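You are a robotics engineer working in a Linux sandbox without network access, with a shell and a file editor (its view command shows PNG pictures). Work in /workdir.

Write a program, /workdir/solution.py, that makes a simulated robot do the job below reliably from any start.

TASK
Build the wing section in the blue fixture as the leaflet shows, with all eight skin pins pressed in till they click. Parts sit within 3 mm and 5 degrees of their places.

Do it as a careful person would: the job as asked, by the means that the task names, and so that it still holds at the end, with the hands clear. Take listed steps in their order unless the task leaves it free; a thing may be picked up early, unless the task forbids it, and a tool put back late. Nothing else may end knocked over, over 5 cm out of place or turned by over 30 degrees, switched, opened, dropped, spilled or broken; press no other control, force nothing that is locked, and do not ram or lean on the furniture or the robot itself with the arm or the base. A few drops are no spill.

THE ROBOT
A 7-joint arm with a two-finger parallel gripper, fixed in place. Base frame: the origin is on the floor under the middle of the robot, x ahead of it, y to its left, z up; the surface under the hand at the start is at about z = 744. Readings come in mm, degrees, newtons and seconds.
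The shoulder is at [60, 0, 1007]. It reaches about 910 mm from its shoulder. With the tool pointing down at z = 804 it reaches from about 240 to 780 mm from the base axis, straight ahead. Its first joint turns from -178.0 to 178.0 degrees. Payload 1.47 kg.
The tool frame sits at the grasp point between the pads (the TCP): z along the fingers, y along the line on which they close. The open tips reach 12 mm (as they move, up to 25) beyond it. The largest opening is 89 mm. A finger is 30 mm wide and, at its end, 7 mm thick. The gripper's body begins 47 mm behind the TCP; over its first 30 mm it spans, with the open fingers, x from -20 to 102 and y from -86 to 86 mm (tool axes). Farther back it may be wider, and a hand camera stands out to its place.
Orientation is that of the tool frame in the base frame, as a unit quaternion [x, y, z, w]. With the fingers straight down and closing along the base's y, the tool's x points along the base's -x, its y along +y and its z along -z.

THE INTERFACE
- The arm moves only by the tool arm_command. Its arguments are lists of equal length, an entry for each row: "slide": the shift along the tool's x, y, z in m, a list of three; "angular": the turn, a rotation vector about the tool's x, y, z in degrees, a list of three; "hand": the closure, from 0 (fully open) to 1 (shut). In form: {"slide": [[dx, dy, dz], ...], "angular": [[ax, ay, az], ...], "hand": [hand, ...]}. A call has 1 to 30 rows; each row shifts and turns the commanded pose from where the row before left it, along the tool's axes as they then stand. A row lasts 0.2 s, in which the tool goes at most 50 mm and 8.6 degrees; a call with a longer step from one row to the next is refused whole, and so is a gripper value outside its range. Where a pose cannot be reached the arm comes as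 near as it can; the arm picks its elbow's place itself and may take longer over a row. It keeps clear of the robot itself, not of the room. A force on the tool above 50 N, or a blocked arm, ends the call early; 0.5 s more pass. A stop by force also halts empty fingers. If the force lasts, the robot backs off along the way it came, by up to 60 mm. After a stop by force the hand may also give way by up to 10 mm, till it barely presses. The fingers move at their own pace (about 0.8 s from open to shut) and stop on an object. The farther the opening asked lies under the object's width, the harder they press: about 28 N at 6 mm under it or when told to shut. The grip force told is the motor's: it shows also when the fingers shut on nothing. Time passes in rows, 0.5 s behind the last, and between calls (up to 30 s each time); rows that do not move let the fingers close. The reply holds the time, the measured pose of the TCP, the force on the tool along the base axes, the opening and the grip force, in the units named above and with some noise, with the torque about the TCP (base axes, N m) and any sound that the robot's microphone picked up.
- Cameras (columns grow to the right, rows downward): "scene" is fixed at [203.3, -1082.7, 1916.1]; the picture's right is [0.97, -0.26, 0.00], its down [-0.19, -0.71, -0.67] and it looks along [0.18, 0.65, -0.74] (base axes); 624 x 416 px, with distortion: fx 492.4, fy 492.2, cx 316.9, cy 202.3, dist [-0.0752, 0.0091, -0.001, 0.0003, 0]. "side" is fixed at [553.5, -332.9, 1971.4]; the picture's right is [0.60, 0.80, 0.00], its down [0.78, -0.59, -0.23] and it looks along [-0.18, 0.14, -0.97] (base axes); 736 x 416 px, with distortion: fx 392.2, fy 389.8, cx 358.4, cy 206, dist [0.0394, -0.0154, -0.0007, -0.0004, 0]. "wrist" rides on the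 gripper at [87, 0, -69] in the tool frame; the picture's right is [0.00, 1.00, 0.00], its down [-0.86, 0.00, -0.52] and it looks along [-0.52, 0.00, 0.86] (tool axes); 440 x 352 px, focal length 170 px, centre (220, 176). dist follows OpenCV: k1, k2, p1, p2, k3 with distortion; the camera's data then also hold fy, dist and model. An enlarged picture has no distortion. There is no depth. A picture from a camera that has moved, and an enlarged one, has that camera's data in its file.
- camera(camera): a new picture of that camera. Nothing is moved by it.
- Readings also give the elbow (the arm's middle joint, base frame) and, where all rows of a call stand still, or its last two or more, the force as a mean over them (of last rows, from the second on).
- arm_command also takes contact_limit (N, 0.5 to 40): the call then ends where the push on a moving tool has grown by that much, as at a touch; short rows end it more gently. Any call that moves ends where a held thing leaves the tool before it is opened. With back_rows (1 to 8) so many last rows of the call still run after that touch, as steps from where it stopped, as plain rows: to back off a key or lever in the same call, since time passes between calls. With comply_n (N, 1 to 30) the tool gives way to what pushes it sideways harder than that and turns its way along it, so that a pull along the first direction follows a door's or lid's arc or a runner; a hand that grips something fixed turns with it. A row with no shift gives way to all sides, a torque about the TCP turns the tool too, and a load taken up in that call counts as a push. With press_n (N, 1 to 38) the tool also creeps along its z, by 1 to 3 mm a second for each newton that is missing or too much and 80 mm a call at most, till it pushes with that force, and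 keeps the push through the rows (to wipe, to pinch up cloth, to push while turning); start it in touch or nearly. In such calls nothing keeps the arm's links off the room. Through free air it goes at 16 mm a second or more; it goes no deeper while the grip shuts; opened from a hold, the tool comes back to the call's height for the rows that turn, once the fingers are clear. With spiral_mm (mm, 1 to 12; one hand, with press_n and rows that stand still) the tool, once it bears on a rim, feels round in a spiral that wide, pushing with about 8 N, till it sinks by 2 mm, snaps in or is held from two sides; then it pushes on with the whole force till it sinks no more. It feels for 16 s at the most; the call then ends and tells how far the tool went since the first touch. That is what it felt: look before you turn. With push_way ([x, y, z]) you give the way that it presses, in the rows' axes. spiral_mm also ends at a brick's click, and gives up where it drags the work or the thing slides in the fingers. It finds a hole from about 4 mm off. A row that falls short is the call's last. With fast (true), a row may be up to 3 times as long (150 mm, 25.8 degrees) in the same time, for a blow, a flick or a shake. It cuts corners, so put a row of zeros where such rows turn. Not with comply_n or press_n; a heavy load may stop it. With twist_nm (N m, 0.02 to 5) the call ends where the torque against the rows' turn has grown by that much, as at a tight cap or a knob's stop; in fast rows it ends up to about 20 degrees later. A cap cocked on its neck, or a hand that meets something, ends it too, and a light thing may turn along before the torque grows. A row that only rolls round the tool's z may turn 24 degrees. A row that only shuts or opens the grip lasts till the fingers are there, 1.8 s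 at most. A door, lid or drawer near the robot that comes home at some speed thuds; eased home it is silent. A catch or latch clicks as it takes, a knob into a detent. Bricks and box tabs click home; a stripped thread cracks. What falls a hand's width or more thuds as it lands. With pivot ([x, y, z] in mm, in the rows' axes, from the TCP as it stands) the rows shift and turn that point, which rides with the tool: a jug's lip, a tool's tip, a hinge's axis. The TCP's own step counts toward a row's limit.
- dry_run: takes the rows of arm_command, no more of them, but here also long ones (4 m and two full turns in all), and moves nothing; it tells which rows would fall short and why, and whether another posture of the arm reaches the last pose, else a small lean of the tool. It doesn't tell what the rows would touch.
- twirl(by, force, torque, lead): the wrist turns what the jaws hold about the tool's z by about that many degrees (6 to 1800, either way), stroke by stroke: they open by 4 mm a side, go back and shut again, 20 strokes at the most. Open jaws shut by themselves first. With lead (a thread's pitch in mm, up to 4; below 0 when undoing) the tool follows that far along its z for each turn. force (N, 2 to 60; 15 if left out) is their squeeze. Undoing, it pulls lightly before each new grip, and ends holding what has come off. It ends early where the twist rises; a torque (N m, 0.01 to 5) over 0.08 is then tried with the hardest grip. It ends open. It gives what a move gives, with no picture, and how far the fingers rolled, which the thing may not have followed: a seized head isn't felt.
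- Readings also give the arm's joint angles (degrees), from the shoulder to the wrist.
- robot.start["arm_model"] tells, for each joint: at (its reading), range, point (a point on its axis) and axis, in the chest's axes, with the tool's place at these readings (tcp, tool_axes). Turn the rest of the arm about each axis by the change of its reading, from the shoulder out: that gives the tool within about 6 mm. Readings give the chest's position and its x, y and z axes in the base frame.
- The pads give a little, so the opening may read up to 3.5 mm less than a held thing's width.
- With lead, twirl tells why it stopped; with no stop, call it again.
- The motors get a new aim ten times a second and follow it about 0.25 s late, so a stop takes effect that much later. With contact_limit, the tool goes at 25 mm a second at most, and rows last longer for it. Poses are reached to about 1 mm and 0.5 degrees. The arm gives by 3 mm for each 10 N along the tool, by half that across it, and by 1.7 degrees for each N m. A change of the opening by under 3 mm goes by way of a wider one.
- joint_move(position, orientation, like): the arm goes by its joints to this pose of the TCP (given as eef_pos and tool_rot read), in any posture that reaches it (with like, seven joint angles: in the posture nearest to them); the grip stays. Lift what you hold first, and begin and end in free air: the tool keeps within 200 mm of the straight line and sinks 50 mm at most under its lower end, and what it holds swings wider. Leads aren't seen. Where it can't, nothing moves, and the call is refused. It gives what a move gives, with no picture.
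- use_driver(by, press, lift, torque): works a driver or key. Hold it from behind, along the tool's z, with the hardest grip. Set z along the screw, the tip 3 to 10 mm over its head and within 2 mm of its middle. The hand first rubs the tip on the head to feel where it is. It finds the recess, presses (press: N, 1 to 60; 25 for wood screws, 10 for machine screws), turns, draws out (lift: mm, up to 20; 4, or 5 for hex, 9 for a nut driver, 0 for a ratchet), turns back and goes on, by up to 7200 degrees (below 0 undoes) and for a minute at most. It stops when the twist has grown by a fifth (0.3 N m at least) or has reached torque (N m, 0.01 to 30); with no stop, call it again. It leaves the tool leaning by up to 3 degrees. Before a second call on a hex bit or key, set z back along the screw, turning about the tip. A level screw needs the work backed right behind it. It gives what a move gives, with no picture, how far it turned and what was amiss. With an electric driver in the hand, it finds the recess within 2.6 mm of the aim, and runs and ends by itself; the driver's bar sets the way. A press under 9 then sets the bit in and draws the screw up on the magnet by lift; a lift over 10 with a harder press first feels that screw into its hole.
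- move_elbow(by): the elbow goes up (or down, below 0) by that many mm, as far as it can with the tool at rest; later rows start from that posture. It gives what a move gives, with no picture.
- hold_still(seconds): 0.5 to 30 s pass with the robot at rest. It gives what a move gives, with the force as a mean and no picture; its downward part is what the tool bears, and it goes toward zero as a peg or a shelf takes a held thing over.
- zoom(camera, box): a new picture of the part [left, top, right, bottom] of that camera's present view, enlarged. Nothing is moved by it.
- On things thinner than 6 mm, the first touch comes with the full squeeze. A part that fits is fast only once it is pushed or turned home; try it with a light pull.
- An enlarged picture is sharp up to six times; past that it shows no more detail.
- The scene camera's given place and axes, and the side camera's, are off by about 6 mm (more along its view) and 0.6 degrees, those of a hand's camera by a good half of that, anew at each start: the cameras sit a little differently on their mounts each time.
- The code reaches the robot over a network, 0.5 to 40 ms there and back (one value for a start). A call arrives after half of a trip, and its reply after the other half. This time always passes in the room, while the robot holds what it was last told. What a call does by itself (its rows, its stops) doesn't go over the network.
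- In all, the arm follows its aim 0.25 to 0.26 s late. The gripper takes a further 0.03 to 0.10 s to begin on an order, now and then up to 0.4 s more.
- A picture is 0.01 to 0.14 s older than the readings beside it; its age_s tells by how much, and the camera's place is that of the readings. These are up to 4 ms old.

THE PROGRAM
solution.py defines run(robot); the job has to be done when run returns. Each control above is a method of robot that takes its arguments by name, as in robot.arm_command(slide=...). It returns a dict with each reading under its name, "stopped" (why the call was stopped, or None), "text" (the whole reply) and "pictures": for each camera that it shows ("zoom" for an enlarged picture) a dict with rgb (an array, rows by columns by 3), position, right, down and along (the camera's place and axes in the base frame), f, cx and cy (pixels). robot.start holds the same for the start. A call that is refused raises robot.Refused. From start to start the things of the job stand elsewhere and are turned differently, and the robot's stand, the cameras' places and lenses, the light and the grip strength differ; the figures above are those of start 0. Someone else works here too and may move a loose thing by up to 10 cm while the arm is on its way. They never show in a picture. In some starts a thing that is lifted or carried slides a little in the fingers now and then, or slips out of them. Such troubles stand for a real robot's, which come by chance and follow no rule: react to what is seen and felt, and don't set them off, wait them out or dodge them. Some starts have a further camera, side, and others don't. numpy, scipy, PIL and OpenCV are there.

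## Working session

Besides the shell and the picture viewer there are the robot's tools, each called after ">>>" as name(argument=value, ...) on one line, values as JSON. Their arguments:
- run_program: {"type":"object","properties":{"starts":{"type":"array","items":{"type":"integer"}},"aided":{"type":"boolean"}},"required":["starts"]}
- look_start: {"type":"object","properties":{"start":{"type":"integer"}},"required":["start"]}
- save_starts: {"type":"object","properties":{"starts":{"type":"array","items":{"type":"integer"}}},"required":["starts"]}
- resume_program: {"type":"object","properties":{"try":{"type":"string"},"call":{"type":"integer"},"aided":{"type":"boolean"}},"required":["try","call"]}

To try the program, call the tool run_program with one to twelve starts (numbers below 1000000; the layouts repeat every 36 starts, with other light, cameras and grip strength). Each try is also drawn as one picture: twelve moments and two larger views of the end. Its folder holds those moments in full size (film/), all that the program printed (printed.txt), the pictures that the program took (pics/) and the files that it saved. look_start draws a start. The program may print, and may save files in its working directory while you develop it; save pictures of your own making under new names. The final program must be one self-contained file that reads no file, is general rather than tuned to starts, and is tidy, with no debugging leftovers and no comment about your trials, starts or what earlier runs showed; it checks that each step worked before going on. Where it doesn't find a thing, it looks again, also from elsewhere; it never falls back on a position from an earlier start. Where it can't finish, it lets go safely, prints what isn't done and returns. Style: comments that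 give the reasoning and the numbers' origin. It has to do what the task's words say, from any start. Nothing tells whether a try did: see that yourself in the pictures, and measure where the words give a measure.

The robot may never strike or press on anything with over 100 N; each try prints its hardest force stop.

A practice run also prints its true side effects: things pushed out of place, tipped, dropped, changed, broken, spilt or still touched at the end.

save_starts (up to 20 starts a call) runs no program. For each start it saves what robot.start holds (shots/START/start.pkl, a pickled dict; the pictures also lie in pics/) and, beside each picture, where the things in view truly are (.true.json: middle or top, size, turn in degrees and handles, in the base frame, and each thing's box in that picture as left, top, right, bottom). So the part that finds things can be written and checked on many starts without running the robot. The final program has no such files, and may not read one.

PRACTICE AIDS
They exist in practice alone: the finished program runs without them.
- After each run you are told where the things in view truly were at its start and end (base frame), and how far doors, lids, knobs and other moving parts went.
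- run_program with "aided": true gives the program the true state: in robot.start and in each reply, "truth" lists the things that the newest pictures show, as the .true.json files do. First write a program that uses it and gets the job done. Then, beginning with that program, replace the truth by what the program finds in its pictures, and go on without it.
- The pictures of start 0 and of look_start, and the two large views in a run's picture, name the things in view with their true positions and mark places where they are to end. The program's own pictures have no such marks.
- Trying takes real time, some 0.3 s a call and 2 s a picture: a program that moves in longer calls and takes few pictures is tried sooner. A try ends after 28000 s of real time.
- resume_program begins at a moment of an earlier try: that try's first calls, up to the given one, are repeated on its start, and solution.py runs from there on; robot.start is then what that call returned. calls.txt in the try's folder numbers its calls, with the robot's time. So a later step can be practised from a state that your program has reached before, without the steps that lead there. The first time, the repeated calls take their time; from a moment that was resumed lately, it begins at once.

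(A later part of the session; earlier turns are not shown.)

```bash
cd /workdir && cat src/30_vision* src/40_arm*
```

```text
# ---------------------------------------------------------------- pictures

WOOD = np.array([0.20, -0.26])  # the bench top's ln(R/G) and ln(B/G) under neutral light


def ramp(x, lo, hi):
    return np.clip((x - lo) / (hi - lo), 0, 1)


def sample(image, uv):
    """The image at picture coordinates (pixel middles lie at whole numbers plus a half)."""
    at = (uv - 0.5).astype(np.float32)
    return cv2.remap(image, at[..., 0], at[..., 1], cv2.INTER_LINEAR, borderMode=cv2.BORDER_REPLICATE)


class Camera:
    """A camera at the pose T (x right, y down, z along the view)."""

    def __init__(self, T, f, centre, w, h, dist=None):
        self.T, self.f, self.centre, self.w, self.h, self.dist = T, f, np.array(centre), w, h, dist
        self.xs, self.ys = (np.arange(w) + 0.5 - centre[0]) / f, (np.arange(h)[:, None] + 0.5 - centre[1]) / f

    def pixels(self, Q):
        """Picture coordinates of points in the camera's frame."""
        xy = Q[..., :2] / np.maximum(Q[..., 2:], 1e-3)
        if self.dist is not None:
            r2 = np.minimum(np.sum(xy ** 2, -1, keepdims=True), 1.5)
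            xy = xy * (1 + self.dist[0] * r2 + self.dist[1] * r2 ** 2)
        return self.centre + self.f * xy

    def project(self, points):
        return self.pixels(apply(inv(self.T), points))

    def inside(self, uv, rim=0):
        return np.all((uv > rim) & (uv < np.array([self.w, self.h]) - rim), axis=-1)

    def on_level(self, uv, z):
        """Where the sight lines through these pixels meet the height z."""
        xy = (np.asarray(uv, float) - self.centre) / self.f
        rays = np.concatenate([xy, np.ones_like(xy[..., :1])], -1) @ self.T[:3, :3].T
        return self.T[:3, 3] + rays * (z - self.T[2, 3]) / rays[..., 2:]

    def render(self, bodies):
        """For each pixel, 1 / depth of the nearest face of these (shape, pose), and that face's paint (or -1)."""
        near = np.zeros((self.h, self.w), np.float32)
        paint = np.full((self.h, self.w), -1, np.int8)
        size = (self.w, self.h)
        for shape, T in bodies:
            C, first = inv(self.T) @ T, shape.starts[:-1]
            corners, normals = apply(C, shape.corners), shape.normals @ C[:3, :3].T
            pixels, offsets = self.pixels(corners) - 0.5, np.sum(corners[first] * normals, 1)
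            lo = np.clip(np.floor(np.minimum.reduceat(pixels, first)), 0, size).astype(int)
            hi = np.clip(np.ceil(np.maximum.reduceat(pixels, first)) + 1, 0, size).astype(int)
            paints = shape.paints * ((shape.paints != PAINTS.index("polished")) | (shape.normals @ T[2, :3] > SKYWARD))
            nearest, farthest = np.minimum.reduceat(corners[:, 2], first), np.maximum.reduceat(corners[:, 2], first)
            facing = offsets < -0.005 * farthest  # a face that is seen edge-on has no depth to speak of
            for i in np.flatnonzero(facing & (farthest > 10) & np.all(hi > lo, 1)):
                (u0, v0), (u1, v1), uv = lo[i], hi[i], pixels[first[i]:shape.starts[i + 1]]
                if nearest[i] < 10:  # cut off what lies behind the lens
                    Q, cut = corners[first[i]:shape.starts[i + 1]], []
                    for p, q in zip(Q, np.roll(Q, -1, 0)):
                        cut += [p] if p[2] >= 10 else []
                        cut += [p + (q - p) * (10 - p[2]) / (q[2] - p[2])] if (p[2] >= 10) != (q[2] >= 10) else []
                    uv = self.pixels(np.array(cut)) - 0.5
                cover = np.zeros((v1 - v0, u1 - u0), np.uint8)
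                cv2.fillPoly(cover, [((uv - lo[i]) * 16).astype(np.int32)], 1, shift=4)
                n = normals[i] / offsets[i]
                value = np.minimum(n[0] * self.xs[u0:u1] + (n[1] * self.ys[v0:v1] + n[2]), 1 / max(nearest[i], 10)) * cover
                wins = value > near[v0:v1, u0:u1]
                near[v0:v1, u0:u1][wins] = value[wins]
                paint[v0:v1, u0:u1][wins] = paints[i]
        return near, paint


class View(Camera):
    """One picture with its camera."""

    def __init__(self, picture, cast=None):
        self.rgb = picture["rgb"].astype(np.float32)
        self.smooth = cv2.GaussianBlur(self.rgb, (0, 0), 0.6)
        axes = np.array([picture["right"], picture["down"], picture["along"]], float).T
        super().__init__(pose(picture["position"], Rotation.from_matrix(axes).as_matrix()), picture["f"],
                         (picture["cx"], picture["cy"]), self.rgb.shape[1], self.rgb.shape[0], picture.get("dist"))
        # Ratios of the channels do not change with shade or exposure; the 4 calms the grain in the dark.
        logs = np.log(self.smooth + 4)
        self.chroma = logs[..., [0, 2]] - logs[..., [1]]
        self.cast = self.wood_cast() if cast is None else cast
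        self.hand = []  # (shape, pose) of the fingers and what they hold: they hide the scene
        self.maps = {}
        self.last_hidden = None, None

    def wood_cast(self):
        """The camera's colour cast, from the bench top that fills much of every picture."""
        wood = (norm(self.chroma - WOOD, axis=2) < 0.15) & (self.smooth[..., 1] > 90)
        return np.median(self.chroma[wood], 0) - WOOD if wood.sum() > 2000 else np.zeros(2)

    def colour(self, name):
        """For each pixel, from 0 to 1, how much it looks like that material."""
        if name not in self.maps:
            a, b = np.moveaxis(self.chroma - self.cast, 2, 0)
            light = self.smooth.max(2)
            rules = {
                "blue": lambda: ramp(b - a, 0.15, 0.35) * ramp(b, 0.08, 0.2),
                "green": lambda: ramp(-a, -0.02, 0.06) * ramp(-b, 0.1, 0.25),
                "gold": lambda: ramp(-b - 0.8 * a, 0.2, 0.36) * ramp(a, -0.04, 0.04),
                "orange": lambda: ramp(a + 0.4 * b, 0.15, 0.26) * ramp(-b, 0.1, 0.22),
                "red": lambda: ramp(a, 0.35, 0.6) * ramp(b, -0.28, -0.16),
                "white": lambda: ramp(np.hypot(a, b), 0.22, 0.12) * ramp(light, 40, 70),
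                "grey": lambda: ramp(b - a, -0.36, -0.24) * ramp(b - a, 0.35, 0.2) * ramp(a, -0.14, -0.08),
                "wood": lambda: ramp(np.hypot(a - WOOD[0], b - WOOD[1]), 0.2, 0.1),
            }
            rules["polished"] = rules["grey"]
            self.maps[name] = (rules[name]() * ramp(light, 20, 35)).astype(np.float32)
        return self.maps[name]

    def hidden(self, others):
        """1 / depth of these bodies and the hand, grown by a pixel."""
        bodies = list(others) + self.hand
        key = self.T.tobytes(), [T.tobytes() for _, T in bodies]
        if key != self.last_hidden[0]:
            self.last_hidden = key, cv2.dilate(self.render(bodies)[0], np.ones((3, 3)))
        return self.last_hidden[1]

    def cover(self, shape, T, others):
        """Of the pixels where the shape should show: how many have its colour, and how many there are."""
        near, paint = self.render([(shape, T)])
        shows = cv2.erode((near > self.hidden(others)).astype(np.uint8), np.ones((2, 2))) > 0
        counts = np.zeros(2)
        for number in set(shape.paints) - {0}:
            own = shows & (paint == number)
            counts += (self.colour(PAINTS[number])[own] > 0.3).sum(), own.sum()
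        return counts

    def evidence(self, colour, others):
        """Like colour(), but a neutral 0.5 where one of these bodies would look the same."""
        pale = ("white", "grey", "polished")
        alike = [0] + [PAINTS.index(name) for name in (pale if colour in pale else (colour,))]
        explained = cv2.dilate(np.isin(self.render(others)[1], alike).astype(np.uint8), np.ones((5, 5))) > 0
        return np.where(explained, np.minimum(self.colour(colour), 0.5), self.colour(colour)).astype(np.float32)

    def edges(self, shape, T, hidden, reach):
        """Match the shape's visible edges to the picture, searching `reach` pixels to each side.

        Gives the points' numbers, their normals in the picture, the places found and a weight.
        A wide search trusts only outlines where the part's colour ends; a narrow one takes the
        steepest step of any kind, which lies on the edge without the bias of a colour threshold.
        """
        C = inv(self.T) @ T
        Q, outline, front1, front2, out = shape.outline(slice(None), C, self.T[2, :3])
        fine = reach <= 2.5
        uv = self.pixels(Q)
        wanted = (front1 != front2) | (front1 & front2 & shape.distinct) if fine else outline
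        near = np.maximum(cv2.erode(self.render([(shape, T)])[0], np.ones((3, 3))), hidden)
        k = np.flatnonzero(wanted & (Q[:, 2] > 15) & self.inside(uv, 3))
        k = k[near[uv[k, 1].astype(int), uv[k, 0].astype(int)] * (Q[k, 2] - 3) < 1]
        along = self.pixels(Q[k] + shape.tangents[k] @ C[:3, :3].T) - uv[k]
        keep = norm(along, axis=1) > 0.25 * self.f / Q[k, 2]  # an edge seen end-on has no direction
        k, along = k[keep], unit(along[keep])
        if not len(k):
            return k, along, along, np.zeros(0)
        normal = along[:, ::-1] * (1, -1)
        outward = self.pixels(Q[k] + out[k]) - uv[k]
        normal *= np.where(np.sum(normal * outward, 1) < 0, -1, 1)[:, None]
        s = np.arange(-reach - 2, reach + 2.01, 0.5)
        lines = uv[k, None] + s[:, None] * normal[:, None]
        if fine:
            profile = sample(self.smooth, lines)
            step = norm(profile[:, 5:-3] - profile[:, 3:-5], axis=2) / 25
        else:
            profile = np.zeros(lines.shape[:2], np.float32)
            for name in set(shape.colours[k]):
                own = shape.colours[k] == name
                profile[own] = sample(self.colour(name), lines[own])
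            step = np.maximum(profile[:, :-8] + profile[:, 2:-6] - profile[:, 6:-2] - profile[:, 8:], 0)
        s = s[4:-4]
        best = np.argmax((step * (1 - 0.5 * (s / reach) ** 2))[:, 1:-1], 1) + 1
        lo, top, hi = (step[np.arange(len(k)), best + i] for i in (-1, 0, 1))
        found = s[best] + 0.5 * np.clip((lo - hi) / np.minimum(2 * (lo - 2 * top + hi), -1e-6), -1, 1)
        weight = ramp(top, 0.25, 1.2) * (abs(best - len(s) // 2) < len(s) // 2 - 1)
        return k, normal, uv[k] + found[:, None] * normal, weight


BLOOM = 0.5  # pixels by which blur may fatten an outline; on a thin part that would pass for being nearer


def fit(shape, T, views, free, others=(), search=(10, 5, 2.5, 2.5), eye=None):
    """Move a shape's pose T till its edges lie on those in the views.

    free: how far it may plausibly be off, as a shift and a turn about its own axes (0: known).
    With eye (the same for the camera on its mount) the views' poses are corrected as well.
    Gives the pose, how well the pictures bear it out (0 to 1, by edges and colour), and the camera's correction.
    """
    prior = 1 / np.maximum(np.r_[free, np.zeros(6) if eye is None else eye, BLOOM], 1e-4) ** 2
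    hidden = [v.hidden(others) for v in views]
    moved, E, share = np.zeros(13), np.eye(4), 0.0
    for reach in search:
        matches = [v.edges(shape, T, h, reach) for v, h in zip(views, hidden)]
        weight = np.concatenate([m[3] for m in matches])
        if weight.sum() < 4:  # a mirroring part may show no outline of its own colour, yet have sharp edges
            continue
        for scale in (reach, reach / 2, reach / 4, reach / 6):
            rows, errors = [], []
            for v, (k, normal, found, _) in zip(views, matches):
                C = inv(v.T) @ T
                Q = apply(C, shape.points[k])
                g = v.f / Q[:, 2:] * np.c_[normal, -np.sum(normal * Q[:, :2], 1) / Q[:, 2]]
                h = g @ C[:3, :3]
                rim = np.sum(Q * (shape.n1[k] @ C[:3, :3].T), 1) * np.sum(Q * (shape.n2[k] @ C[:3, :3].T), 1) < 0
                rows.append(np.c_[h, np.radians(np.cross(shape.points[k], h)), -g, -np.radians(np.cross(Q, g)), rim])
                errors.append(np.sum(normal * (found - v.pixels(Q)), 1) - moved[12] * rim)
            J, e = np.vstack(rows), np.concatenate(errors)
            w = weight / (1 + (e / scale) ** 2) ** 2 / max(scale, 0.8) ** 2  # outliers lose their say
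            d = np.linalg.solve(J.T @ (w[:, None] * J) + np.diag(prior), J.T @ (w * e) - prior * moved)
            moved += d
            T, E = T @ nudge(d[:6]), E @ nudge(d[6:12])
            for v in views if eye is not None else []:
                v.T = v.T @ nudge(d[6:12])
        DEV['bloom'] = moved[12]  #DEV
        share = np.mean((abs(e) < 0.8) & (weight > 0.2))
    coloured, showing = sum(v.cover(shape, T, others) for v in views)
    return T, (share + coloured / max(showing, 30)) / 2 * (weight.sum() >= 4), E


def scan(shape, colour, guesses, spread, views, others, keep=1):
    """A random search round some guesses, for where a fit would start too far off. Gives the best poses.

    It looks for outlines with the part's colour on the inside and another outside, in ever smaller steps.
    spread: how far a guess may be off, as a shift and a turn about its own axes.
    """
    k = np.flatnonzero(shape.colours == colour)
    k = np.random.default_rng(0).permutation(k)[:160]
    maps = [(v, v.evidence(colour, others), v.hidden(others)) for v in views]

    def contrast(poses, width):
        total = 0
        for view, evidence, hidden in maps:
            Q, outline, _, _, out = shape.outline(k, inv(view.T) @ poses, view.T[2, :3])
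            inner, outer = view.pixels(Q - 1.5 * out), view.pixels(Q + width * out)
            shows = view.inside(inner) & (Q[..., 2] > 15) & (sample(hidden, inner) * (Q[..., 2] - 2) < 1)
            a, b = sample(evidence, inner), sample(evidence, outer)
            total = total + np.sum(shows * outline * (a - 0.5 + 0.5 * a * (1 - 2 * b)), 1)
        return total

    rng, best = np.random.default_rng(0), np.array(guesses)
    for scale in (1, 0.7, 0.5, 0.35, 0.25, 0.17, 0.12, 0.08, 0.05, 0.03):
        d = rng.uniform(-1, 1, (len(best), max(40, 400 // len(best)), 6)) * spread * scale
        d *= rng.random(d.shape) < 0.6  # steps in only some of the freedoms succeed more often
        d[:, 0] = 0
        poses = best[:, None] @ nudge(d)
        scores = contrast(poses.reshape(-1, 4, 4), 1.5 + 3 * scale).reshape(len(best), -1)
        order = np.argsort(-scores.max(1))[:max(keep, int(0.8 * len(best)))]
        best = poses[order, scores[order].argmax(1)]
    return best[:keep]


def unexplained(views, colour, others, grid, heights):
    """The blobs of points in space that have this colour from all sides and belong to none of the other bodies."""
    v, u = np.mgrid[:grid.h, :grid.w] + 0.5
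    points = np.array([grid.on_level(np.stack([u, v], -1), z) for z in heights], np.float32).reshape(-1, grid.w, 3)
    yes, no = np.zeros((2,) + points.shape[:2], np.int8)
    for view in views:
        Q = apply(inv(view.T), points)
        uv = view.pixels(Q)
        shows = view.inside(uv) & (Q[..., 2] > 15) & (sample(view.hidden(others), uv) * Q[..., 2] < 1)
        evidence = sample(cv2.dilate(view.evidence(colour, others), np.ones((2, 2))), uv)
        yes += shows & (evidence > 0.6)
        no += shows & (evidence < 0.3)
    solid = (yes >= 2) & (yes >= 4 * no)
    shape = len(heights), grid.h, grid.w
    labels = ndimage.label(ndimage.maximum_filter(solid.reshape(shape), 3))[0].reshape(solid.shape)[solid]
    weight = np.bincount(labels, (yes[solid] - no[solid] - 1.0) ** 2)
    return [points[solid][labels == i].astype(float) for i in np.argsort(-weight)[:3] if weight[i] > 12]


def level_map(views, colour, grid, z, known=()):
    """How much each cell of a level plane looks like that colour, as a mean over the views that see it.

    A thing at that height shows at the same cells in all views, others are smeared out. Closer views count more.
    """
    v, u = np.mgrid[:grid.h, :grid.w] + 0.5
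    points = grid.on_level(np.stack([u, v], -1), z)
    total, seen = np.zeros((2, grid.h, grid.w), np.float32)
    for view in views:
        Q = apply(inv(view.T), points)
        uv = view.pixels(Q)
        near = view.hidden(known)
        in_view = view.inside(uv) & (Q[..., 2] > 0) & (sample(near, uv) * Q[..., 2] < 1)
        weight = in_view * view.f ** 2 / np.sum(Q ** 2, -1)
        total += weight * sample(view.colour(colour) * (near == 0), uv)
        seen += weight
    return total / np.maximum(seen, 1e-6)


def best_places(field, grid, z, outline, count):
    """The poses at which this outline, turned about the vertical, best covers the field and little around it."""
    cell = grid.T[2, 3] / grid.f
    r = int(norm(outline, axis=1).max() / cell) + 7
    x, y, w, h = cv2.boundingRect((field > 0.1).astype(np.uint8))
    field = field[y:y + h + 1, x:x + w + 1]
    best, best_yaw = np.full(field.shape, -1, np.float32), np.zeros(field.shape)
    for yaw in np.arange(0, 180, min(15, 180 / r)):
        inner = np.zeros((2 * r + 1, 2 * r + 1), np.uint8)
        xy = outline @ turn("z", yaw)[:2, :2].T @ grid.T[:2, :2] / cell + r
        cv2.fillPoly(inner, [np.round(xy * 16).astype(np.int32)], 1, shift=4)
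        around = cv2.dilate(inner, cv2.getStructuringElement(cv2.MORPH_ELLIPSE, (9, 9))) - inner
        kernel = (inner / inner.sum() - around / around.sum()).astype(np.float32)
        score = cv2.filter2D(field, -1, kernel, borderType=cv2.BORDER_CONSTANT)
        best_yaw[score > best] = yaw
        best = np.maximum(best, score)
    places = []
    while len(places) < count and best.max() > 0.04:
        v, u = np.unravel_index(np.argmax(best), best.shape)
        T = pose(grid.on_level([x + u + 0.5, y + v + 0.5], z)) @ turn("z", best_yaw[v, u])
        places.append(T)
        uv = grid.project(apply(T, np.c_[outline, np.zeros(len(outline))])) - (x, y)
        cv2.fillPoly(best, [uv.astype(np.int32)], -1)
        cv2.polylines(best, [uv.astype(np.int32)], True, -1, 5)
    return places


def from_above(T, x0, x1, y0, y1, cell):
    """A camera so far overhead that its pixels are a square grid on this part of the level frame T."""
    far = 1e6
    w, h = int((x1 - x0) / cell), int((y1 - y0) / cell)
    return Camera(T @ shift((x0 + x1) / 2, (y0 + y1) / 2, far) @ turn("x", 180), far / cell, (w / 2, h / 2), w, h)


def square(x, y, half):
    return x - half, x + half, y - half, y + half


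class Relief:
    """The heights of some bodies along the z axis of a frame: all that a hand can meet that comes down that way."""

    def __init__(self, bodies, frame, reach):
        self.grid = from_above(np.eye(4), -reach, reach, -reach, reach, 1)
        self.to_frame, far = inv(frame), self.grid.T[2, 3]
        near = self.grid.render([(shape, self.to_frame @ T) for shape, T in bodies])[0].astype(float)
        self.grown = {0: (far - 1 / np.maximum(near, 0.5 / far)).astype(np.float32)}

    def room(self, points, margin):
        """How far these points could still sink with `margin` to spare sideways (below 0: they are too low)."""
        if margin not in self.grown:
            disc = cv2.getStructuringElement(cv2.MORPH_ELLIPSE, (2 * margin + 1,) * 2)
            self.grown[margin] = cv2.dilate(self.grown[0], disc)
        points = apply(self.to_frame, points)
        uv = np.clip(self.grid.centre + points[:, :2] * (1, -1), 0, self.grid.w - 1).astype(int)
        return np.min(points[:, 2] - self.grown[margin][uv[:, 1], uv[:, 0]])
# ---------------------------------------------------------------- the arm

FULL_GAP = 88.7  # what the open fingers read
PAD_GIVE = 3.5  # the opening may read this much under a held thing's width
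SHORT = "out of reach"  # the reply's words for a row that fell short


class Setback(Exception):
    """A step went wrong in a way that a fresh look and another try may put right."""


class Arm:
    """The robot's controls in terms of poses.

    The commanded pose (aim) is tracked apart from the measured one: the joints stop up to 0.7 mm to
    either side of it, and feeding that back would only add the errors up.
    """

    def __init__(self, robot):
        self.robot = robot
        start, model = robot.start, robot.start["arm_model"]
        chest = pose(start["chest position"], np.array(start["chest axes"], float).T)
        self.zero, self.limits = np.array(model["at"]), np.array(model["range"])
        self.pivots, self.axes = apply(chest, model["point"]), unit(np.array(model["axis"]) @ chest[:3, :3].T)
        self.home = chest @ pose(model["tcp"], Rotation.from_matrix(np.array(model["tool_axes"]).T).as_matrix())
        self.stretch = norm(self.pivots[3] - self.pivots[1]) + norm(self.pivots[5] - self.pivots[3])  # shoulder to wrist
        wrist = apply(inv(self.home), self.pivots[5])
        self.wrist_back, self.wrist_aside = -wrist[2], norm(wrist[:2])
        self.snapped = False  # set when the microphone picks up a pin's snap
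        self.note(start)
        self.aim, self.closure = self.T, float(np.clip(1 - self.gap / FULL_GAP, 0, 1))

    def note(self, reply):
        self.T = pose(reply["eef_pos"], Rotation.from_quat(reply["tool_rot"]).as_matrix())
        self.force, self.gap = np.array(reply["contact_force"]), reply["finger_gap"]
        self.joints, self.text = np.array(reply["joint angles"]), reply["text"]
        self.stopped = reply["stopped"] or (SHORT if SHORT in self.text else None)
        self.snapped |= any(line.startswith("heard") and ("snap" in line or "click" in line) for line in self.text.split("\n"))
        devnote(self, reply)  #DEV

    def forward(self, joints):
        """The tool's pose at these joint angles, with each joint's axis and a point on it."""
        turns = Rotation.from_rotvec(self.axes * (joints - self.zero)[:, None], degrees=True).as_matrix()
        T, axes, pivots = np.eye(4), [], []
        for R, axis, pivot in zip(turns, self.axes, self.pivots):
            axes.append(T[:3, :3] @ axis)
            pivots.append(apply(T, pivot))
            T = T @ pose(pivot - R @ pivot, R)
        return T @ self.home, np.array(axes), np.array(pivots)

    def outward(self, p):
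        """The level direction from the first joint to this point."""
        return unit((p - self.pivots[0]) * (1, 1, 0))

    def posture(self, T):
        """Joint angles for a pose with the elbow straight up (third joint at 0), or None if out of reach."""
        azimuth = heading(self.outward(T[:3, 3]))
        q = np.array([azimuth, 0, 0, 80, 0, 80, azimuth - heading(T[:3, 1]) - 90])
        free = [0, 1, 3, 4, 5, 6]
        for _ in range(30):
            at, axes, pivots = self.forward(q)
            error = np.r_[T[:3, 3] - at[:3, 3], 200 * Rotation.from_matrix(T[:3, :3] @ at[:3, :3].T).as_rotvec()]
            if abs(error).max() < 0.5:
                q[6] = (q[6] + 180) % 360 - 180
                return q if self.limits[6, 0] + 6 < q[6] < self.limits[6, 1] - 6 else None
            J = np.c_[np.cross(axes, at[:3, 3] - pivots), 200 * axes].T[:, free]
            step = np.degrees(np.linalg.solve(J.T @ J + 100 * np.eye(6), J.T @ error))
            q[free] += step * min(1, 20 / abs(step).max())
            q[:6] = np.clip(q[:6], self.limits[:6, 0] + 3, self.limits[:6, 1] - 3)
        return None

    def stretches_to(self, T):
        """Within the arm's length with 12 mm to spare (the model is good to 6), and not folded up against the robot."""
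        wrist = apply(T, (0, 0, -self.wrist_back)) - self.pivots[1]
        distance = np.hypot(wrist @ T[:3, 2], norm(wrist @ T[:3, :2]) - self.wrist_aside)
        return wrist @ self.outward(T[:3, 3]) > 170 and distance < self.stretch - 12

    def reaches(self, T):
        return self.stretches_to(T) and self.posture(T) is not None

    def swing(self, T, q):
        """Go by the joints; this also brings the elbow back up and makes the aim exact again."""
        try:
            self.note(self.robot.joint_move(position=T[:3, 3].tolist(), orientation=Rotation.from_matrix(T[:3, :3]).as_quat().tolist(),
                                            like=q.tolist()))
        except self.robot.Refused:
            devlog('REFUSED', T[:3, 3])  #DEV
            self.move(T, contact_limit=15)  # the straight way, by touch
            return
        self.aim = self.T if self.stopped else T

    def move(self, T, step=25.0, **options):
        """Go in a straight line, `step` mm or 5 degrees a row. Tells whether it got there."""
        start, d = self.aim, offset(self.aim, T)
        if norm(d) < 0.01:
            return True
        n = max(1, int(np.ceil(max(norm(d[:3]) / step, norm(d[3:]) / 5))))
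        slide = [(nudge(d * i / n)[:3, :3].T @ d[:3] / n / 1000).tolist() for i in range(n)]
        for i in range(0, n, 30):
            rows = slide[i:i + 30]
            self.note(self.robot.arm_command(slide=rows, angular=[(d[3:] / n).tolist()] * len(rows),
                                             hand=[self.closure] * len(rows), **options))
            if self.stopped:
                break
        if not self.stopped:
            self.aim = T
        elif "row's line" in self.text:  # a touch that was asked for leaves the aim on the line
            line = T[:3, 3] - start[:3, 3]
            self.aim = start @ nudge(d * np.clip((self.T[:3, 3] - start[:3, 3]) @ line / max(line @ line, 1e-9), 0, 1))
        else:
            self.aim = self.T
        return not self.stopped

    def rise(self, dz, **options):
        return self.move(shift(z=dz) @ self.aim, **options)

    def fingers(self, gap, rows=1):
        """Set the opening, in so many steps; 0 grips with full force."""
        before, self.closure = self.closure, float(np.clip(1 - gap / FULL_GAP, 0, 1))
        if before != self.closure:
            steps = np.linspace(before, self.closure, max(rows, 1) + 1)[1:].tolist()
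            self.note(self.robot.arm_command(slide=[[0, 0, 0]] * len(steps), angular=[[0, 0, 0]] * len(steps), hand=steps))

    def wait(self, seconds):
        self.note(self.robot.hold_still(seconds=seconds))
```

```bash
cd /workdir && cat src/50_scene*
```

```text
# ---------------------------------------------------------------- what is where

BENCH_Z = 744  # the task's figure for the surface; the fixture's fit then measures it
CAMERA_AT = np.array([87.0, 0, -69])  # the hand camera in the tool's frame, from the task
MOUNT_SLACK = (4, 4, 6, 0.6, 0.6, 0.6)  # how far off its stated place it may sit (mm, degrees)
ON_BENCH = (10, 10, 0.3, 0.1, 0.1, 5)  # how a thing that lies flat may differ from where it was last seen
BARELY = (1, 1, 0.3, 0.3, 0.3, 0.5)  # the same for one that was measured from four sides


def best_of(scored):
    return max(scored, key=lambda pair: pair[0])


class GiveUp(Exception):
    """The job can't be finished."""


class Part:
    def __init__(self, kind, T):
        self.kind, self.T = kind, T
        self.rest = T  # where it last stood as it should: a safe place to put it back
        self.seat = None  # its seat in the fixture, once it is known to sit there
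        self.lost = False  # it isn't at T any more, but likely near there
        self.tried = []  # the sorts of grip that it was taken with, by their costs: another sort is liked better next time
        self.clicked = False  # a pin was heard to snap home

    def middle(self):
        return apply(self.T, self.kind.middle)

    def distance(self, other):
        """The gap between the two parts, to about 10 mm."""
        return norm(apply(self.T, self.kind.shape.points[::5])[:, None] - apply(other.T, other.kind.shape.points[::5]), axis=2).min()

    def askew(self):
        """Whether it lies otherwise than where it last stood properly."""
        d = offset(self.rest, self.T)
        return norm(d[:3]) > 6 or slant(self.T[:3, 2]) > 6


class Scene:
    """The hand camera and the model of the bench that is built from its pictures."""

    def __init__(self, robot, arm):
        self.robot, self.arm = robot, arm
        first = View(robot.start["pictures"]["wrist"])
        self.mount = inv(arm.T) @ first.T  # the camera as stated, in the tool's frame
        self.bias = np.zeros(3)  # between the camera's stated place and the tool's readings, in the base frame
        self.eye = np.eye(4)  # the camera as it really sits, against its stated pose
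        self.cast = None
        self.pairs = []
        self.fixture = self.bench = self.extent = self.beyond = self.rack = self.bar = self.stand = None
        self.parts = []
        self.held = None  # the part in the fingers
        self.grip = None  # its pose in the tool's frame

    # ---- pictures

    def picture(self, of=None):
        """A picture from the hand camera, enlarged on the points `of` if there are any."""
        if of is None:
            shot = self.robot.camera(camera="wrist")["pictures"]["wrist"]
        else:
            wide = self.robot.start["pictures"]["wrist"]
            size = np.array(wide["rgb"].shape[1::-1])
            uv = Camera(self.arm.T @ self.mount @ self.eye, wide["f"], (wide["cx"], wide["cy"]), *size).project(of)
            lo, hi = np.clip(uv.min(0) - 12, 0, size), np.clip(uv.max(0) + 12, 0, size)
            half = size / 2 * np.clip(np.max((hi - lo) / size), 0.25, 1)
            middle = np.clip((lo + hi) / 2, half, size - half)
            shot = self.robot.zoom(camera="wrist", box=np.r_[middle - half, middle + half].round().astype(int).tolist())["pictures"]["zoom"]
        view = View(shot, self.cast)
        view.stated = view.T
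        self.pairs.append((self.arm.T, view.stated))
        self.place_view(view)
        devpic(self, view, shot)  #DEV
        return view

    def place_view(self, view):
        view.T = pose(-self.bias) @ view.stated @ self.eye
        view.tool = pose(-self.bias) @ view.stated @ inv(self.mount)
        view.hand = [(hand_shape(round(self.arm.gap)), view.tool)]

    def viewpoint(self, target, distance, yaw, pitch, above=14):
        """A tool pose whose camera sees the target from that far, `above` degrees over the picture's middle.

        The camera's side of the hand points to the heading yaw, and pitch tips the fingers that way.
        """
        R = (turn("z", yaw) @ turn("y", -pitch) @ turn("x", 180))[:3, :3]
        sight = self.mount[:3, :3] @ (0, -np.sin(np.radians(above)), np.cos(np.radians(above)))
        return pose(target - R @ (CAMERA_AT + distance * sight), R)

    # ---- the model

    def bodies(self, without=()):
        fixed = [(FIXTURE, self.fixture), (DOWELS, self.fixture), (RACK, self.rack), (BAR, self.bar), (STAND, self.stand)]
        loose = [(p.kind.shape, p.T) for p in self.parts if p is not self.held and p not in without and not p.lost]
        return [(shape, T) for shape, T in fixed if T is not None] + loose

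    def relief(self, frame, reach, without=()):
        return Relief(self.bodies(without) + [(BENCH, self.bench)], frame, reach)

    def fixture_guesses(self, views, around, reach, count):
        """Poses at which a blue plate of the fixture's size shows in the views."""
        grid = from_above(pose((around[0], around[1], 0)), -reach, reach, -reach, reach, 6)
        z = BENCH_Z + 12
        places = best_places(level_map(views, "blue", grid, z), grid, z, rectangle(120, 149), count)
        return [T @ shift(-11) if T[:3, 0] @ self.arm.outward(T[:3, 3]) > 0 else T @ turn("z", 180) @ shift(-11) for T in places]

    def confirm_fixture(self, view, near):
        """The fixture's pose if it is in this view. Only the combs and posts tell which way round it is."""
        tries = []
        for guess in self.fixture_guesses([view], near, 400, 1):
            for T in (guess, guess @ shift(22) @ turn("z", 180)):
                T = fit(Shape(PLATE, 5), T, [view], (15, 15, 15, 1, 1, 4), search=(8, 5, 4))[0]
                tries.append(fit(FIXTURE, T, [view], (5, 5, 5, 1, 1, 2), search=(2.5, 2.5))[:2])
        T, score = max(tries, key=lambda t: t[1], default=(None, 0))
        devlog('confirm', [round(t[1], 2) for t in tries])  #DEV
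        return pose(T[:3, 3]) @ turn("z", heading(T[:, 0])) if score > 0.65 else None

    def calibrate(self, views):
        """Fit the fixture's pose and the camera's seat on its mount together, and tie the camera to the tool's readings.

        Views from far apart fix the camera's turn; views with the hand turned and tipped fix its shift.
        """
        free = (20, 20, 15, 0, 0, 4)
        T, _, first = fit(Shape(PLATE, 5), self.fixture, views, free, search=(10, 6, 4, 2.5), eye=MOUNT_SLACK)
        T, score, second = fit(FIXTURE, T, views, free, search=(2.5,) * 4, eye=MOUNT_SLACK)
        self.eye = self.eye @ first @ second
        # stated place = reading + bias + R @ mount; the last three rows lean on the task's figures where the poses say little.
        A = np.vstack([np.c_[tool[:3, :3], np.eye(3)] for tool, _ in self.pairs] + [0.3 * np.eye(3, 6)])
        b = np.concatenate([stated[:3, 3] - tool[:3, 3] for tool, stated in self.pairs] + [0.3 * CAMERA_AT])
        solution = np.linalg.lstsq(A, b, rcond=None)[0]
        turned = Rotation.from_matrix([tool[:3, :3].T @ stated[:3, :3] for tool, stated in self.pairs]).mean()
        self.fixture = pose(self.bias - solution[3:]) @ T
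        self.bench = self.fixture @ shift(z=-12)
        self.mount, self.bias = pose(solution[:3], turned.as_matrix()), solution[3:]
        self.cast = np.median([view.wood_cast() for view in views], 0)
        for view in views:
            self.place_view(view)
            view.cast, view.maps = self.cast, {}
        devlog('calib', self.fixture[:3, 3], heading(self.fixture[:, 0]), score, offset(np.eye(4), self.eye), solution)  #DEV
        return score

    def find_bench(self, views):
        """The bench top's outline: the hull of the wood that joins up with the fixture."""
        grid = from_above(self.bench, -500, 800, -900, 900, 5)
        wood = cv2.morphologyEx((level_map(views, "wood", grid, self.bench[2, 3]) > 0.5).astype(np.uint8), cv2.MORPH_OPEN, np.ones((3, 3)))
        patches = cv2.findContours(cv2.dilate(wood, np.ones((9, 9))), cv2.RETR_EXTERNAL, cv2.CHAIN_APPROX_SIMPLE)[0]
        if not patches:
            raise GiveUp("the bench top can't be made out")
        rim = apply(inv(self.bench), grid.on_level(max(patches, key=cv2.contourArea)[:, 0] + 0.5, self.bench[2, 3]))
        lo, hi = rim.min(0) + 20, rim.max(0) - 20  # less what it was grown by
        self.extent = x0, x1, y0, y1 = lo[0], hi[0], lo[1], hi[1]
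        # The grey floor would pass for aluminium, so all that lies beyond the bench's edges is blanked out.
        far = 2000
        self.beyond = Shape([(None, box(*sides, -1, 0)) for sides in ((-far, x0 + 8, -far, far), (x1 - 8, far, -far, far),
                                                                      (-far, far, -far, y0 + 8), (-far, far, y1 - 8, far))])
        devlog('bench', np.array(self.extent))  #DEV

    def search(self, views, shape, colour, outline, height, rests, count, region=None, free=ON_BENCH, without=()):
        """Find a shape by its colour and outline at some height over the bench.

        rests: its possible poses relative to the outline. Gives (score, pose) pairs, the best first.
        """
        grid = from_above(self.bench, *(region or self.extent), 3)
        z, known, found = self.bench[2, 3] + height, self.bodies(without), []
        field = level_map(views, colour, grid, z, known + [(self.beyond, self.bench)])
        for place in best_places(field, grid, z, outline, count):
            near = sorted(views, key=lambda v: norm(v.T[:3, 3] - place[:3, 3]) / v.f + 9 * ~v.inside(v.project(place[:3, 3]), 20))[:3]
            for rest in rests:
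                T, score, _ = fit(shape, place @ shift(z=-height) @ rest, near, free, known, search=(8, 4, 2.5, 2.5))
                found.append((score, T))
        found.sort(key=lambda f: -f[0])
        devlog('search', colour, [(round(s, 2), apply(inv(self.fixture), T[:3, 3]).round()) for s, T in found[:4]])  #DEV
        return found

    def find_stand(self, views):
        """The leaflet's stand, by its white front edge behind the fixture: the one tall thing near the work."""
        rests = [turn("z", a) @ shift(-15) for a in (0, 180)]
        found = self.search(views, STAND, "white", rectangle(15, 210), 4, rests, 3, (140,) + self.extent[1:])
        self.stand = next((T for score, T in found if T[:3, 0] @ self.bench[:3, 0] > 0 and score > 0.5), None)

    def find_holders(self, views):
        """The rack with its ribs and the bar with its pins, each fitted as one body."""
        if self.rack is None:  # seen from one side the green is smeared, so the neighbouring slots are tried too
            loaded = Shape(sum((placed(RIB_BODY, T) for T in SLOTS), RACK_BODY), 6)
            rests = [turn("z", a) @ shift(-12.5, y) for a in (0, 180) for y in (-30, 0, 30)]
            for score, T in self.search(views, loaded, "green", rectangle(112, 75), 35, rests, 1)[:1]:
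                if score > 0.62:
                    self.rack = T
                    self.parts += [Part(RIB, T @ slot) for slot in SLOTS]
        if self.bar is None:
            loaded = Shape(sum((placed(PIN_BODY, T) for T in SOCKETS), BAR_BODY))
            for score, T in self.search(views, loaded, "white", rectangle(146, 14), 20, [np.eye(4)], 4)[:1]:
                if score > 0.62:
                    self.bar = T
                    self.parts += [Part(PIN, T @ socket) for socket in SOCKETS]

    def find_loose(self, views):
        """The skin, the stringers and the spars where they lie on the bench; each hides from the next search."""
        for kind, outline, height, rest in ((SKIN, np.array(SKIN_OUTLINE, float), 3, 0), (STRINGER, rectangle(122, 6), 8, 6),
                                            (SPAR, rectangle(122, 7), 36, 0)):
            missing = len(kind.seats) - sum(p.kind is kind for p in self.parts)
            if not missing:
                continue
            for score, T in self.search(views, kind.shape, kind.colour, outline, height, [shift(z=rest)], missing + 2):
                twin = any(p.kind is kind and abs(offset(p.T, T)[1]) < 12 and norm(offset(p.T, T)[:3]) < 200 for p in self.parts)
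                if missing and score > 0.55 and not twin:
                    self.parts.append(Part(kind, T))
                    missing -= 1

    def missing(self):
        return [kind.name for kind in STEPS if sum(p.kind is kind for p in self.parts) < len(kind.seats)]

    # ---- single parts

    def measure(self, part, T, frame, views, free, spread=None, likely=()):
        """Fit a part to the views, starting at T. Gives its pose and the score.

        free is what it may be off by in the axes of `frame`. Larger moves are tried too: the `likely` ones, and
        a search within `spread`. They have to fit clearly better, the more so the larger they are.
        Where moves are listed, the first fit stands for there having been none.
        """
        local, others = inv(frame) @ T, self.bodies([part])
        shape = part.kind.shape.placed(local)
        fits = [fit(shape, frame, views, np.minimum(free, 0.5) if likely else free, others, (8, 4, 2.5, 2.5, 2.5))]
        fits += [fit(shape, frame, views, free, others, (2.5, 2.5, 2.5))] if part.kind is SPAR else []
        fits += [fit(shape, frame @ move, views, free, others, (8, 4, 2.5, 2.5)) for move in likely]
        if spread is not None:
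            start = scan(shape, part.kind.colour, [frame], spread, views, others)[0]
            fits.append(fit(shape, start, views, free, others, (4, 2.5, 2.5, 2.5)))
        found, score, _ = max(fits, key=lambda f: f[1] - 0.025 * (f is not fits[0]) - 0.001 * norm(offset(frame, f[0])))
        if found is not fits[0][0]: devlog('   scanned', offset(fits[0][0], found), fits[0][1], score)  #DEV
        return found @ local, score

    def in_fingers(self):
        """The held part's pose in the tool's frame, and the score.

        The pads fix three of its six freedoms: it can slide along the tool's x and z and turn about y.
        Its weight pulls it down, which is nearly along the camera's view and easily taken for a smaller move.
        """
        kind = self.held.kind
        view = self.portrait(kind, self.arm.T @ self.grip, margin=5)
        pads = view.tool @ shift(z=18)
        free = (3, 0.3, 2, 0.15, 2, 2 if kind is SKIN else 0.15)
        spread = (6, 0, 12, 0, 30, 0) if kind is PIN else (50, 0, 8, 0, 15, 10 * (kind is SKIN))
        down = -pads[2, :3] * (1, 0, 1)
        slides = product((6, 12, 18, 24), [0]) if kind is PIN else product((4, 8, 12, 16), (0, -4, 4))
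        likely = [np.eye(4)] + [pose(slide * down) @ turn("y", pitch) for slide, pitch in slides]
        T, score = self.measure(self.held, view.tool @ self.grip, pads, [view], free, spread, likely)
        return inv(view.tool) @ T, score

    def portrait(self, kind, T, margin=12):
        """A picture enlarged on a part at the pose T."""
        lo, hi = kind.shape.corners.min(0) - margin, kind.shape.corners.max(0) + margin
        return self.picture(apply(T, [(x, y, z) for x in (lo[0], hi[0]) for y in (lo[1], hi[1]) for z in (lo[2], hi[2])]))

    def locate(self, part, views, region, cell, hints):
        """Find a part in any pose within a region of the bench, or at one of the poses hinted at. Gives the score and its pose.

        The long axis of a blob of its colour gives all but the roll about that axis, which is tried in steps.
        """
        kind, others = part.kind, self.bodies([part]) + [(self.beyond, self.bench)]
        shape = kind.shape.placed(pose(-kind.middle))
        heights = self.bench[2, 3] + np.arange(cell / 2, 125, cell)
        to_axis = inv(frame_along((0, 0, 0), np.eye(3)[kind.axis]))
        rolls = range(0, 360 // len(kind.rolls), 30)
        spread = {PIN: (6, 6, 12, 40, 40, 0), SKIN: (8, 8, 8, 15, 15, 10)}.get(kind, (40, 10, 10, 20, 6, 6))

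        def tried(start):
            T, score, _ = fit(shape, start, views, (8, 5, 5, 10, 10, 0 if kind is PIN else 5), others, (6, 4, 2.5, 2.5))
            T = T @ pose(-kind.middle)
            devlog('   blob', apply(inv(self.fixture), T[:3, 3]).round(), T[:3, 2], score)  #DEV
            sunk = apply(T, kind.shape.points)[:, 2].min() < self.bench[2, 3] - 5
            return score * (not sunk) - 0.1 * (kind is PIN and T[2, 2] < -0.7), T  # a pin hardly stands on its head

        found = [tried(T @ pose(kind.middle)) for T in hints]
        for blob in unexplained(views, "red" if kind is SKIN else kind.colour, others, from_above(self.bench, *region, cell), heights):
            if kind is SKIN:  # much on the bench is white, but only its knob is red
                groups = [[pose(blob.mean(0) - (0, 0, 13)) @ turn("z", a) for a in range(0, 180, 15)]]
            else:
                axis = np.linalg.eigh(np.cov(blob.T))[1][:, 2] if len(blob) > 3 else np.array([1.0, 0, 0])
                groups = [[frame_along(blob.mean(0), s * axis) @ turn("z", roll) @ to_axis for roll in rolls] for s in (1, -1)]
            if kind is PIN:  # so small a blob may be too round to show an axis
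                groups += [[pose(blob.mean(0)) @ turn("z", a + half) @ turn("y", 90) for a in range(0, 180, 20)] for half in (0, 180)]
            found += [tried(T) for guesses in groups for T in scan(shape, kind.colour, guesses, spread, views, others, keep=2)]
            if max(score for score, _ in found) > 0.85:
                break
        if kind is not SPAR:
            return self.settled(part, *best_of(found), views)

        def rolled(angle):
            return shift(z=18) @ turn("x", angle) @ shift(z=-18)

        # Next to white things a spar's outline doesn't show by its colour, and only its narrow slots tell up from down.
        for moves in (map(shift, range(-60, 61, 6)), map(rolled, range(20, 360, 20))):
            score, T = best_of(found)
            found += [tried(T @ move @ pose(kind.middle)) for move in moves if score < 0.85]
        score, T = best_of(found)
        return best_of([self.settled(part, score, T, views), self.settled(part, *tried(T @ rolled(180) @ pose(kind.middle)), views)])

    def settled(self, part, score, T, views):
        """Of the poses that look like T, the one whose top points up most; flat on the bench if that fits about as well."""
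        kind = part.kind
        T = max((T @ turn("xyz"[kind.axis], roll) for roll in kind.rolls), key=lambda S: S[2, 2] - (kind is PIN) * S[2, 0])
        flat = self.laid_flat(kind, T)
        flat, flat_score = self.measure(part, flat, pose(apply(flat, kind.middle)), views, (5, 5, 1, 0.1, 0.1, 3))
        devlog('   flat', flat_score, score, T[:3, 2])  #DEV
        if flat_score > score - 0.04 and norm(offset(flat, self.laid_flat(kind, flat))) < 2.5 and abs(flat[2, kind.axis]) < 0.1:
            return flat_score, self.laid_flat(kind, flat)
        return score, T

    def check_neighbours(self, part, views):
        """Mark as lost the loose parts within 70 mm of this one that show well, but not as they were: it has pushed them."""
        for other in self.parts:
            if other is part or other.seat is not None or other.distance(part) > 70:
                continue
            shape, rest = other.kind.shape, self.bodies([other])
            if other.kind is not PIN and sum(view.cover(shape, other.T, rest)[1] for view in views) > 1500:
                other.lost |= fit(shape, other.T, views, BARELY, rest, (2.5, 2.5))[1] < other.kind.proof + 0.05

    def laid_flat(self, kind, T):
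        """The nearest pose in which the part lies flat on the bench."""
        up = np.eye(3)[np.argmax(abs(T[2, :3]))]
        axis = np.cross(up * np.sign(T[2, :3] @ up), T[2, :3])
        flat = T @ pose(kind.middle) @ nudge(np.r_[0, 0, 0, unit(axis) * np.degrees(np.arcsin(norm(axis)))]) @ pose(-kind.middle)
        return shift(z=self.bench[2, 3] - apply(flat, kind.shape.points)[:, 2].min()) @ flat

    def on_bench(self, points, margin):
        x, y, _ = apply(inv(self.bench), points).T
        x0, x1, y0, y1 = self.extent
        return min(x.min() - x0, x1 - x.max(), y.min() - y0, y1 - y.max()) > margin

    def on_fixture(self, part):
        return np.all(abs(apply(inv(self.fixture), part.middle())[:2] - (11, 0)) < (121, 150))

    def in_the_way(self, other, part, spare=0):
        """Whether the other leaves no room for a finger beside this part, or, if that is a spar, for tipping it off the rack."""
        beside_rack = abs(apply(inv(self.rack) @ other.T, other.kind.ridge)[:, 1]).min() < 84 + 50 + spare
        return other.distance(part) < 30 + spare or part.kind is SPAR and beside_rack

    def strays(self):
        return [p for p in self.parts if p.seat is None and p.askew()]

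    @staticmethod
    def covered(points, parts):
        """Whether one of these parts lies over any of the points."""
        return bool(parts) and Relief([(p.kind.shape, p.T) for p in parts], pose(points.mean(0)), 150).room(points, 0) < 0
```

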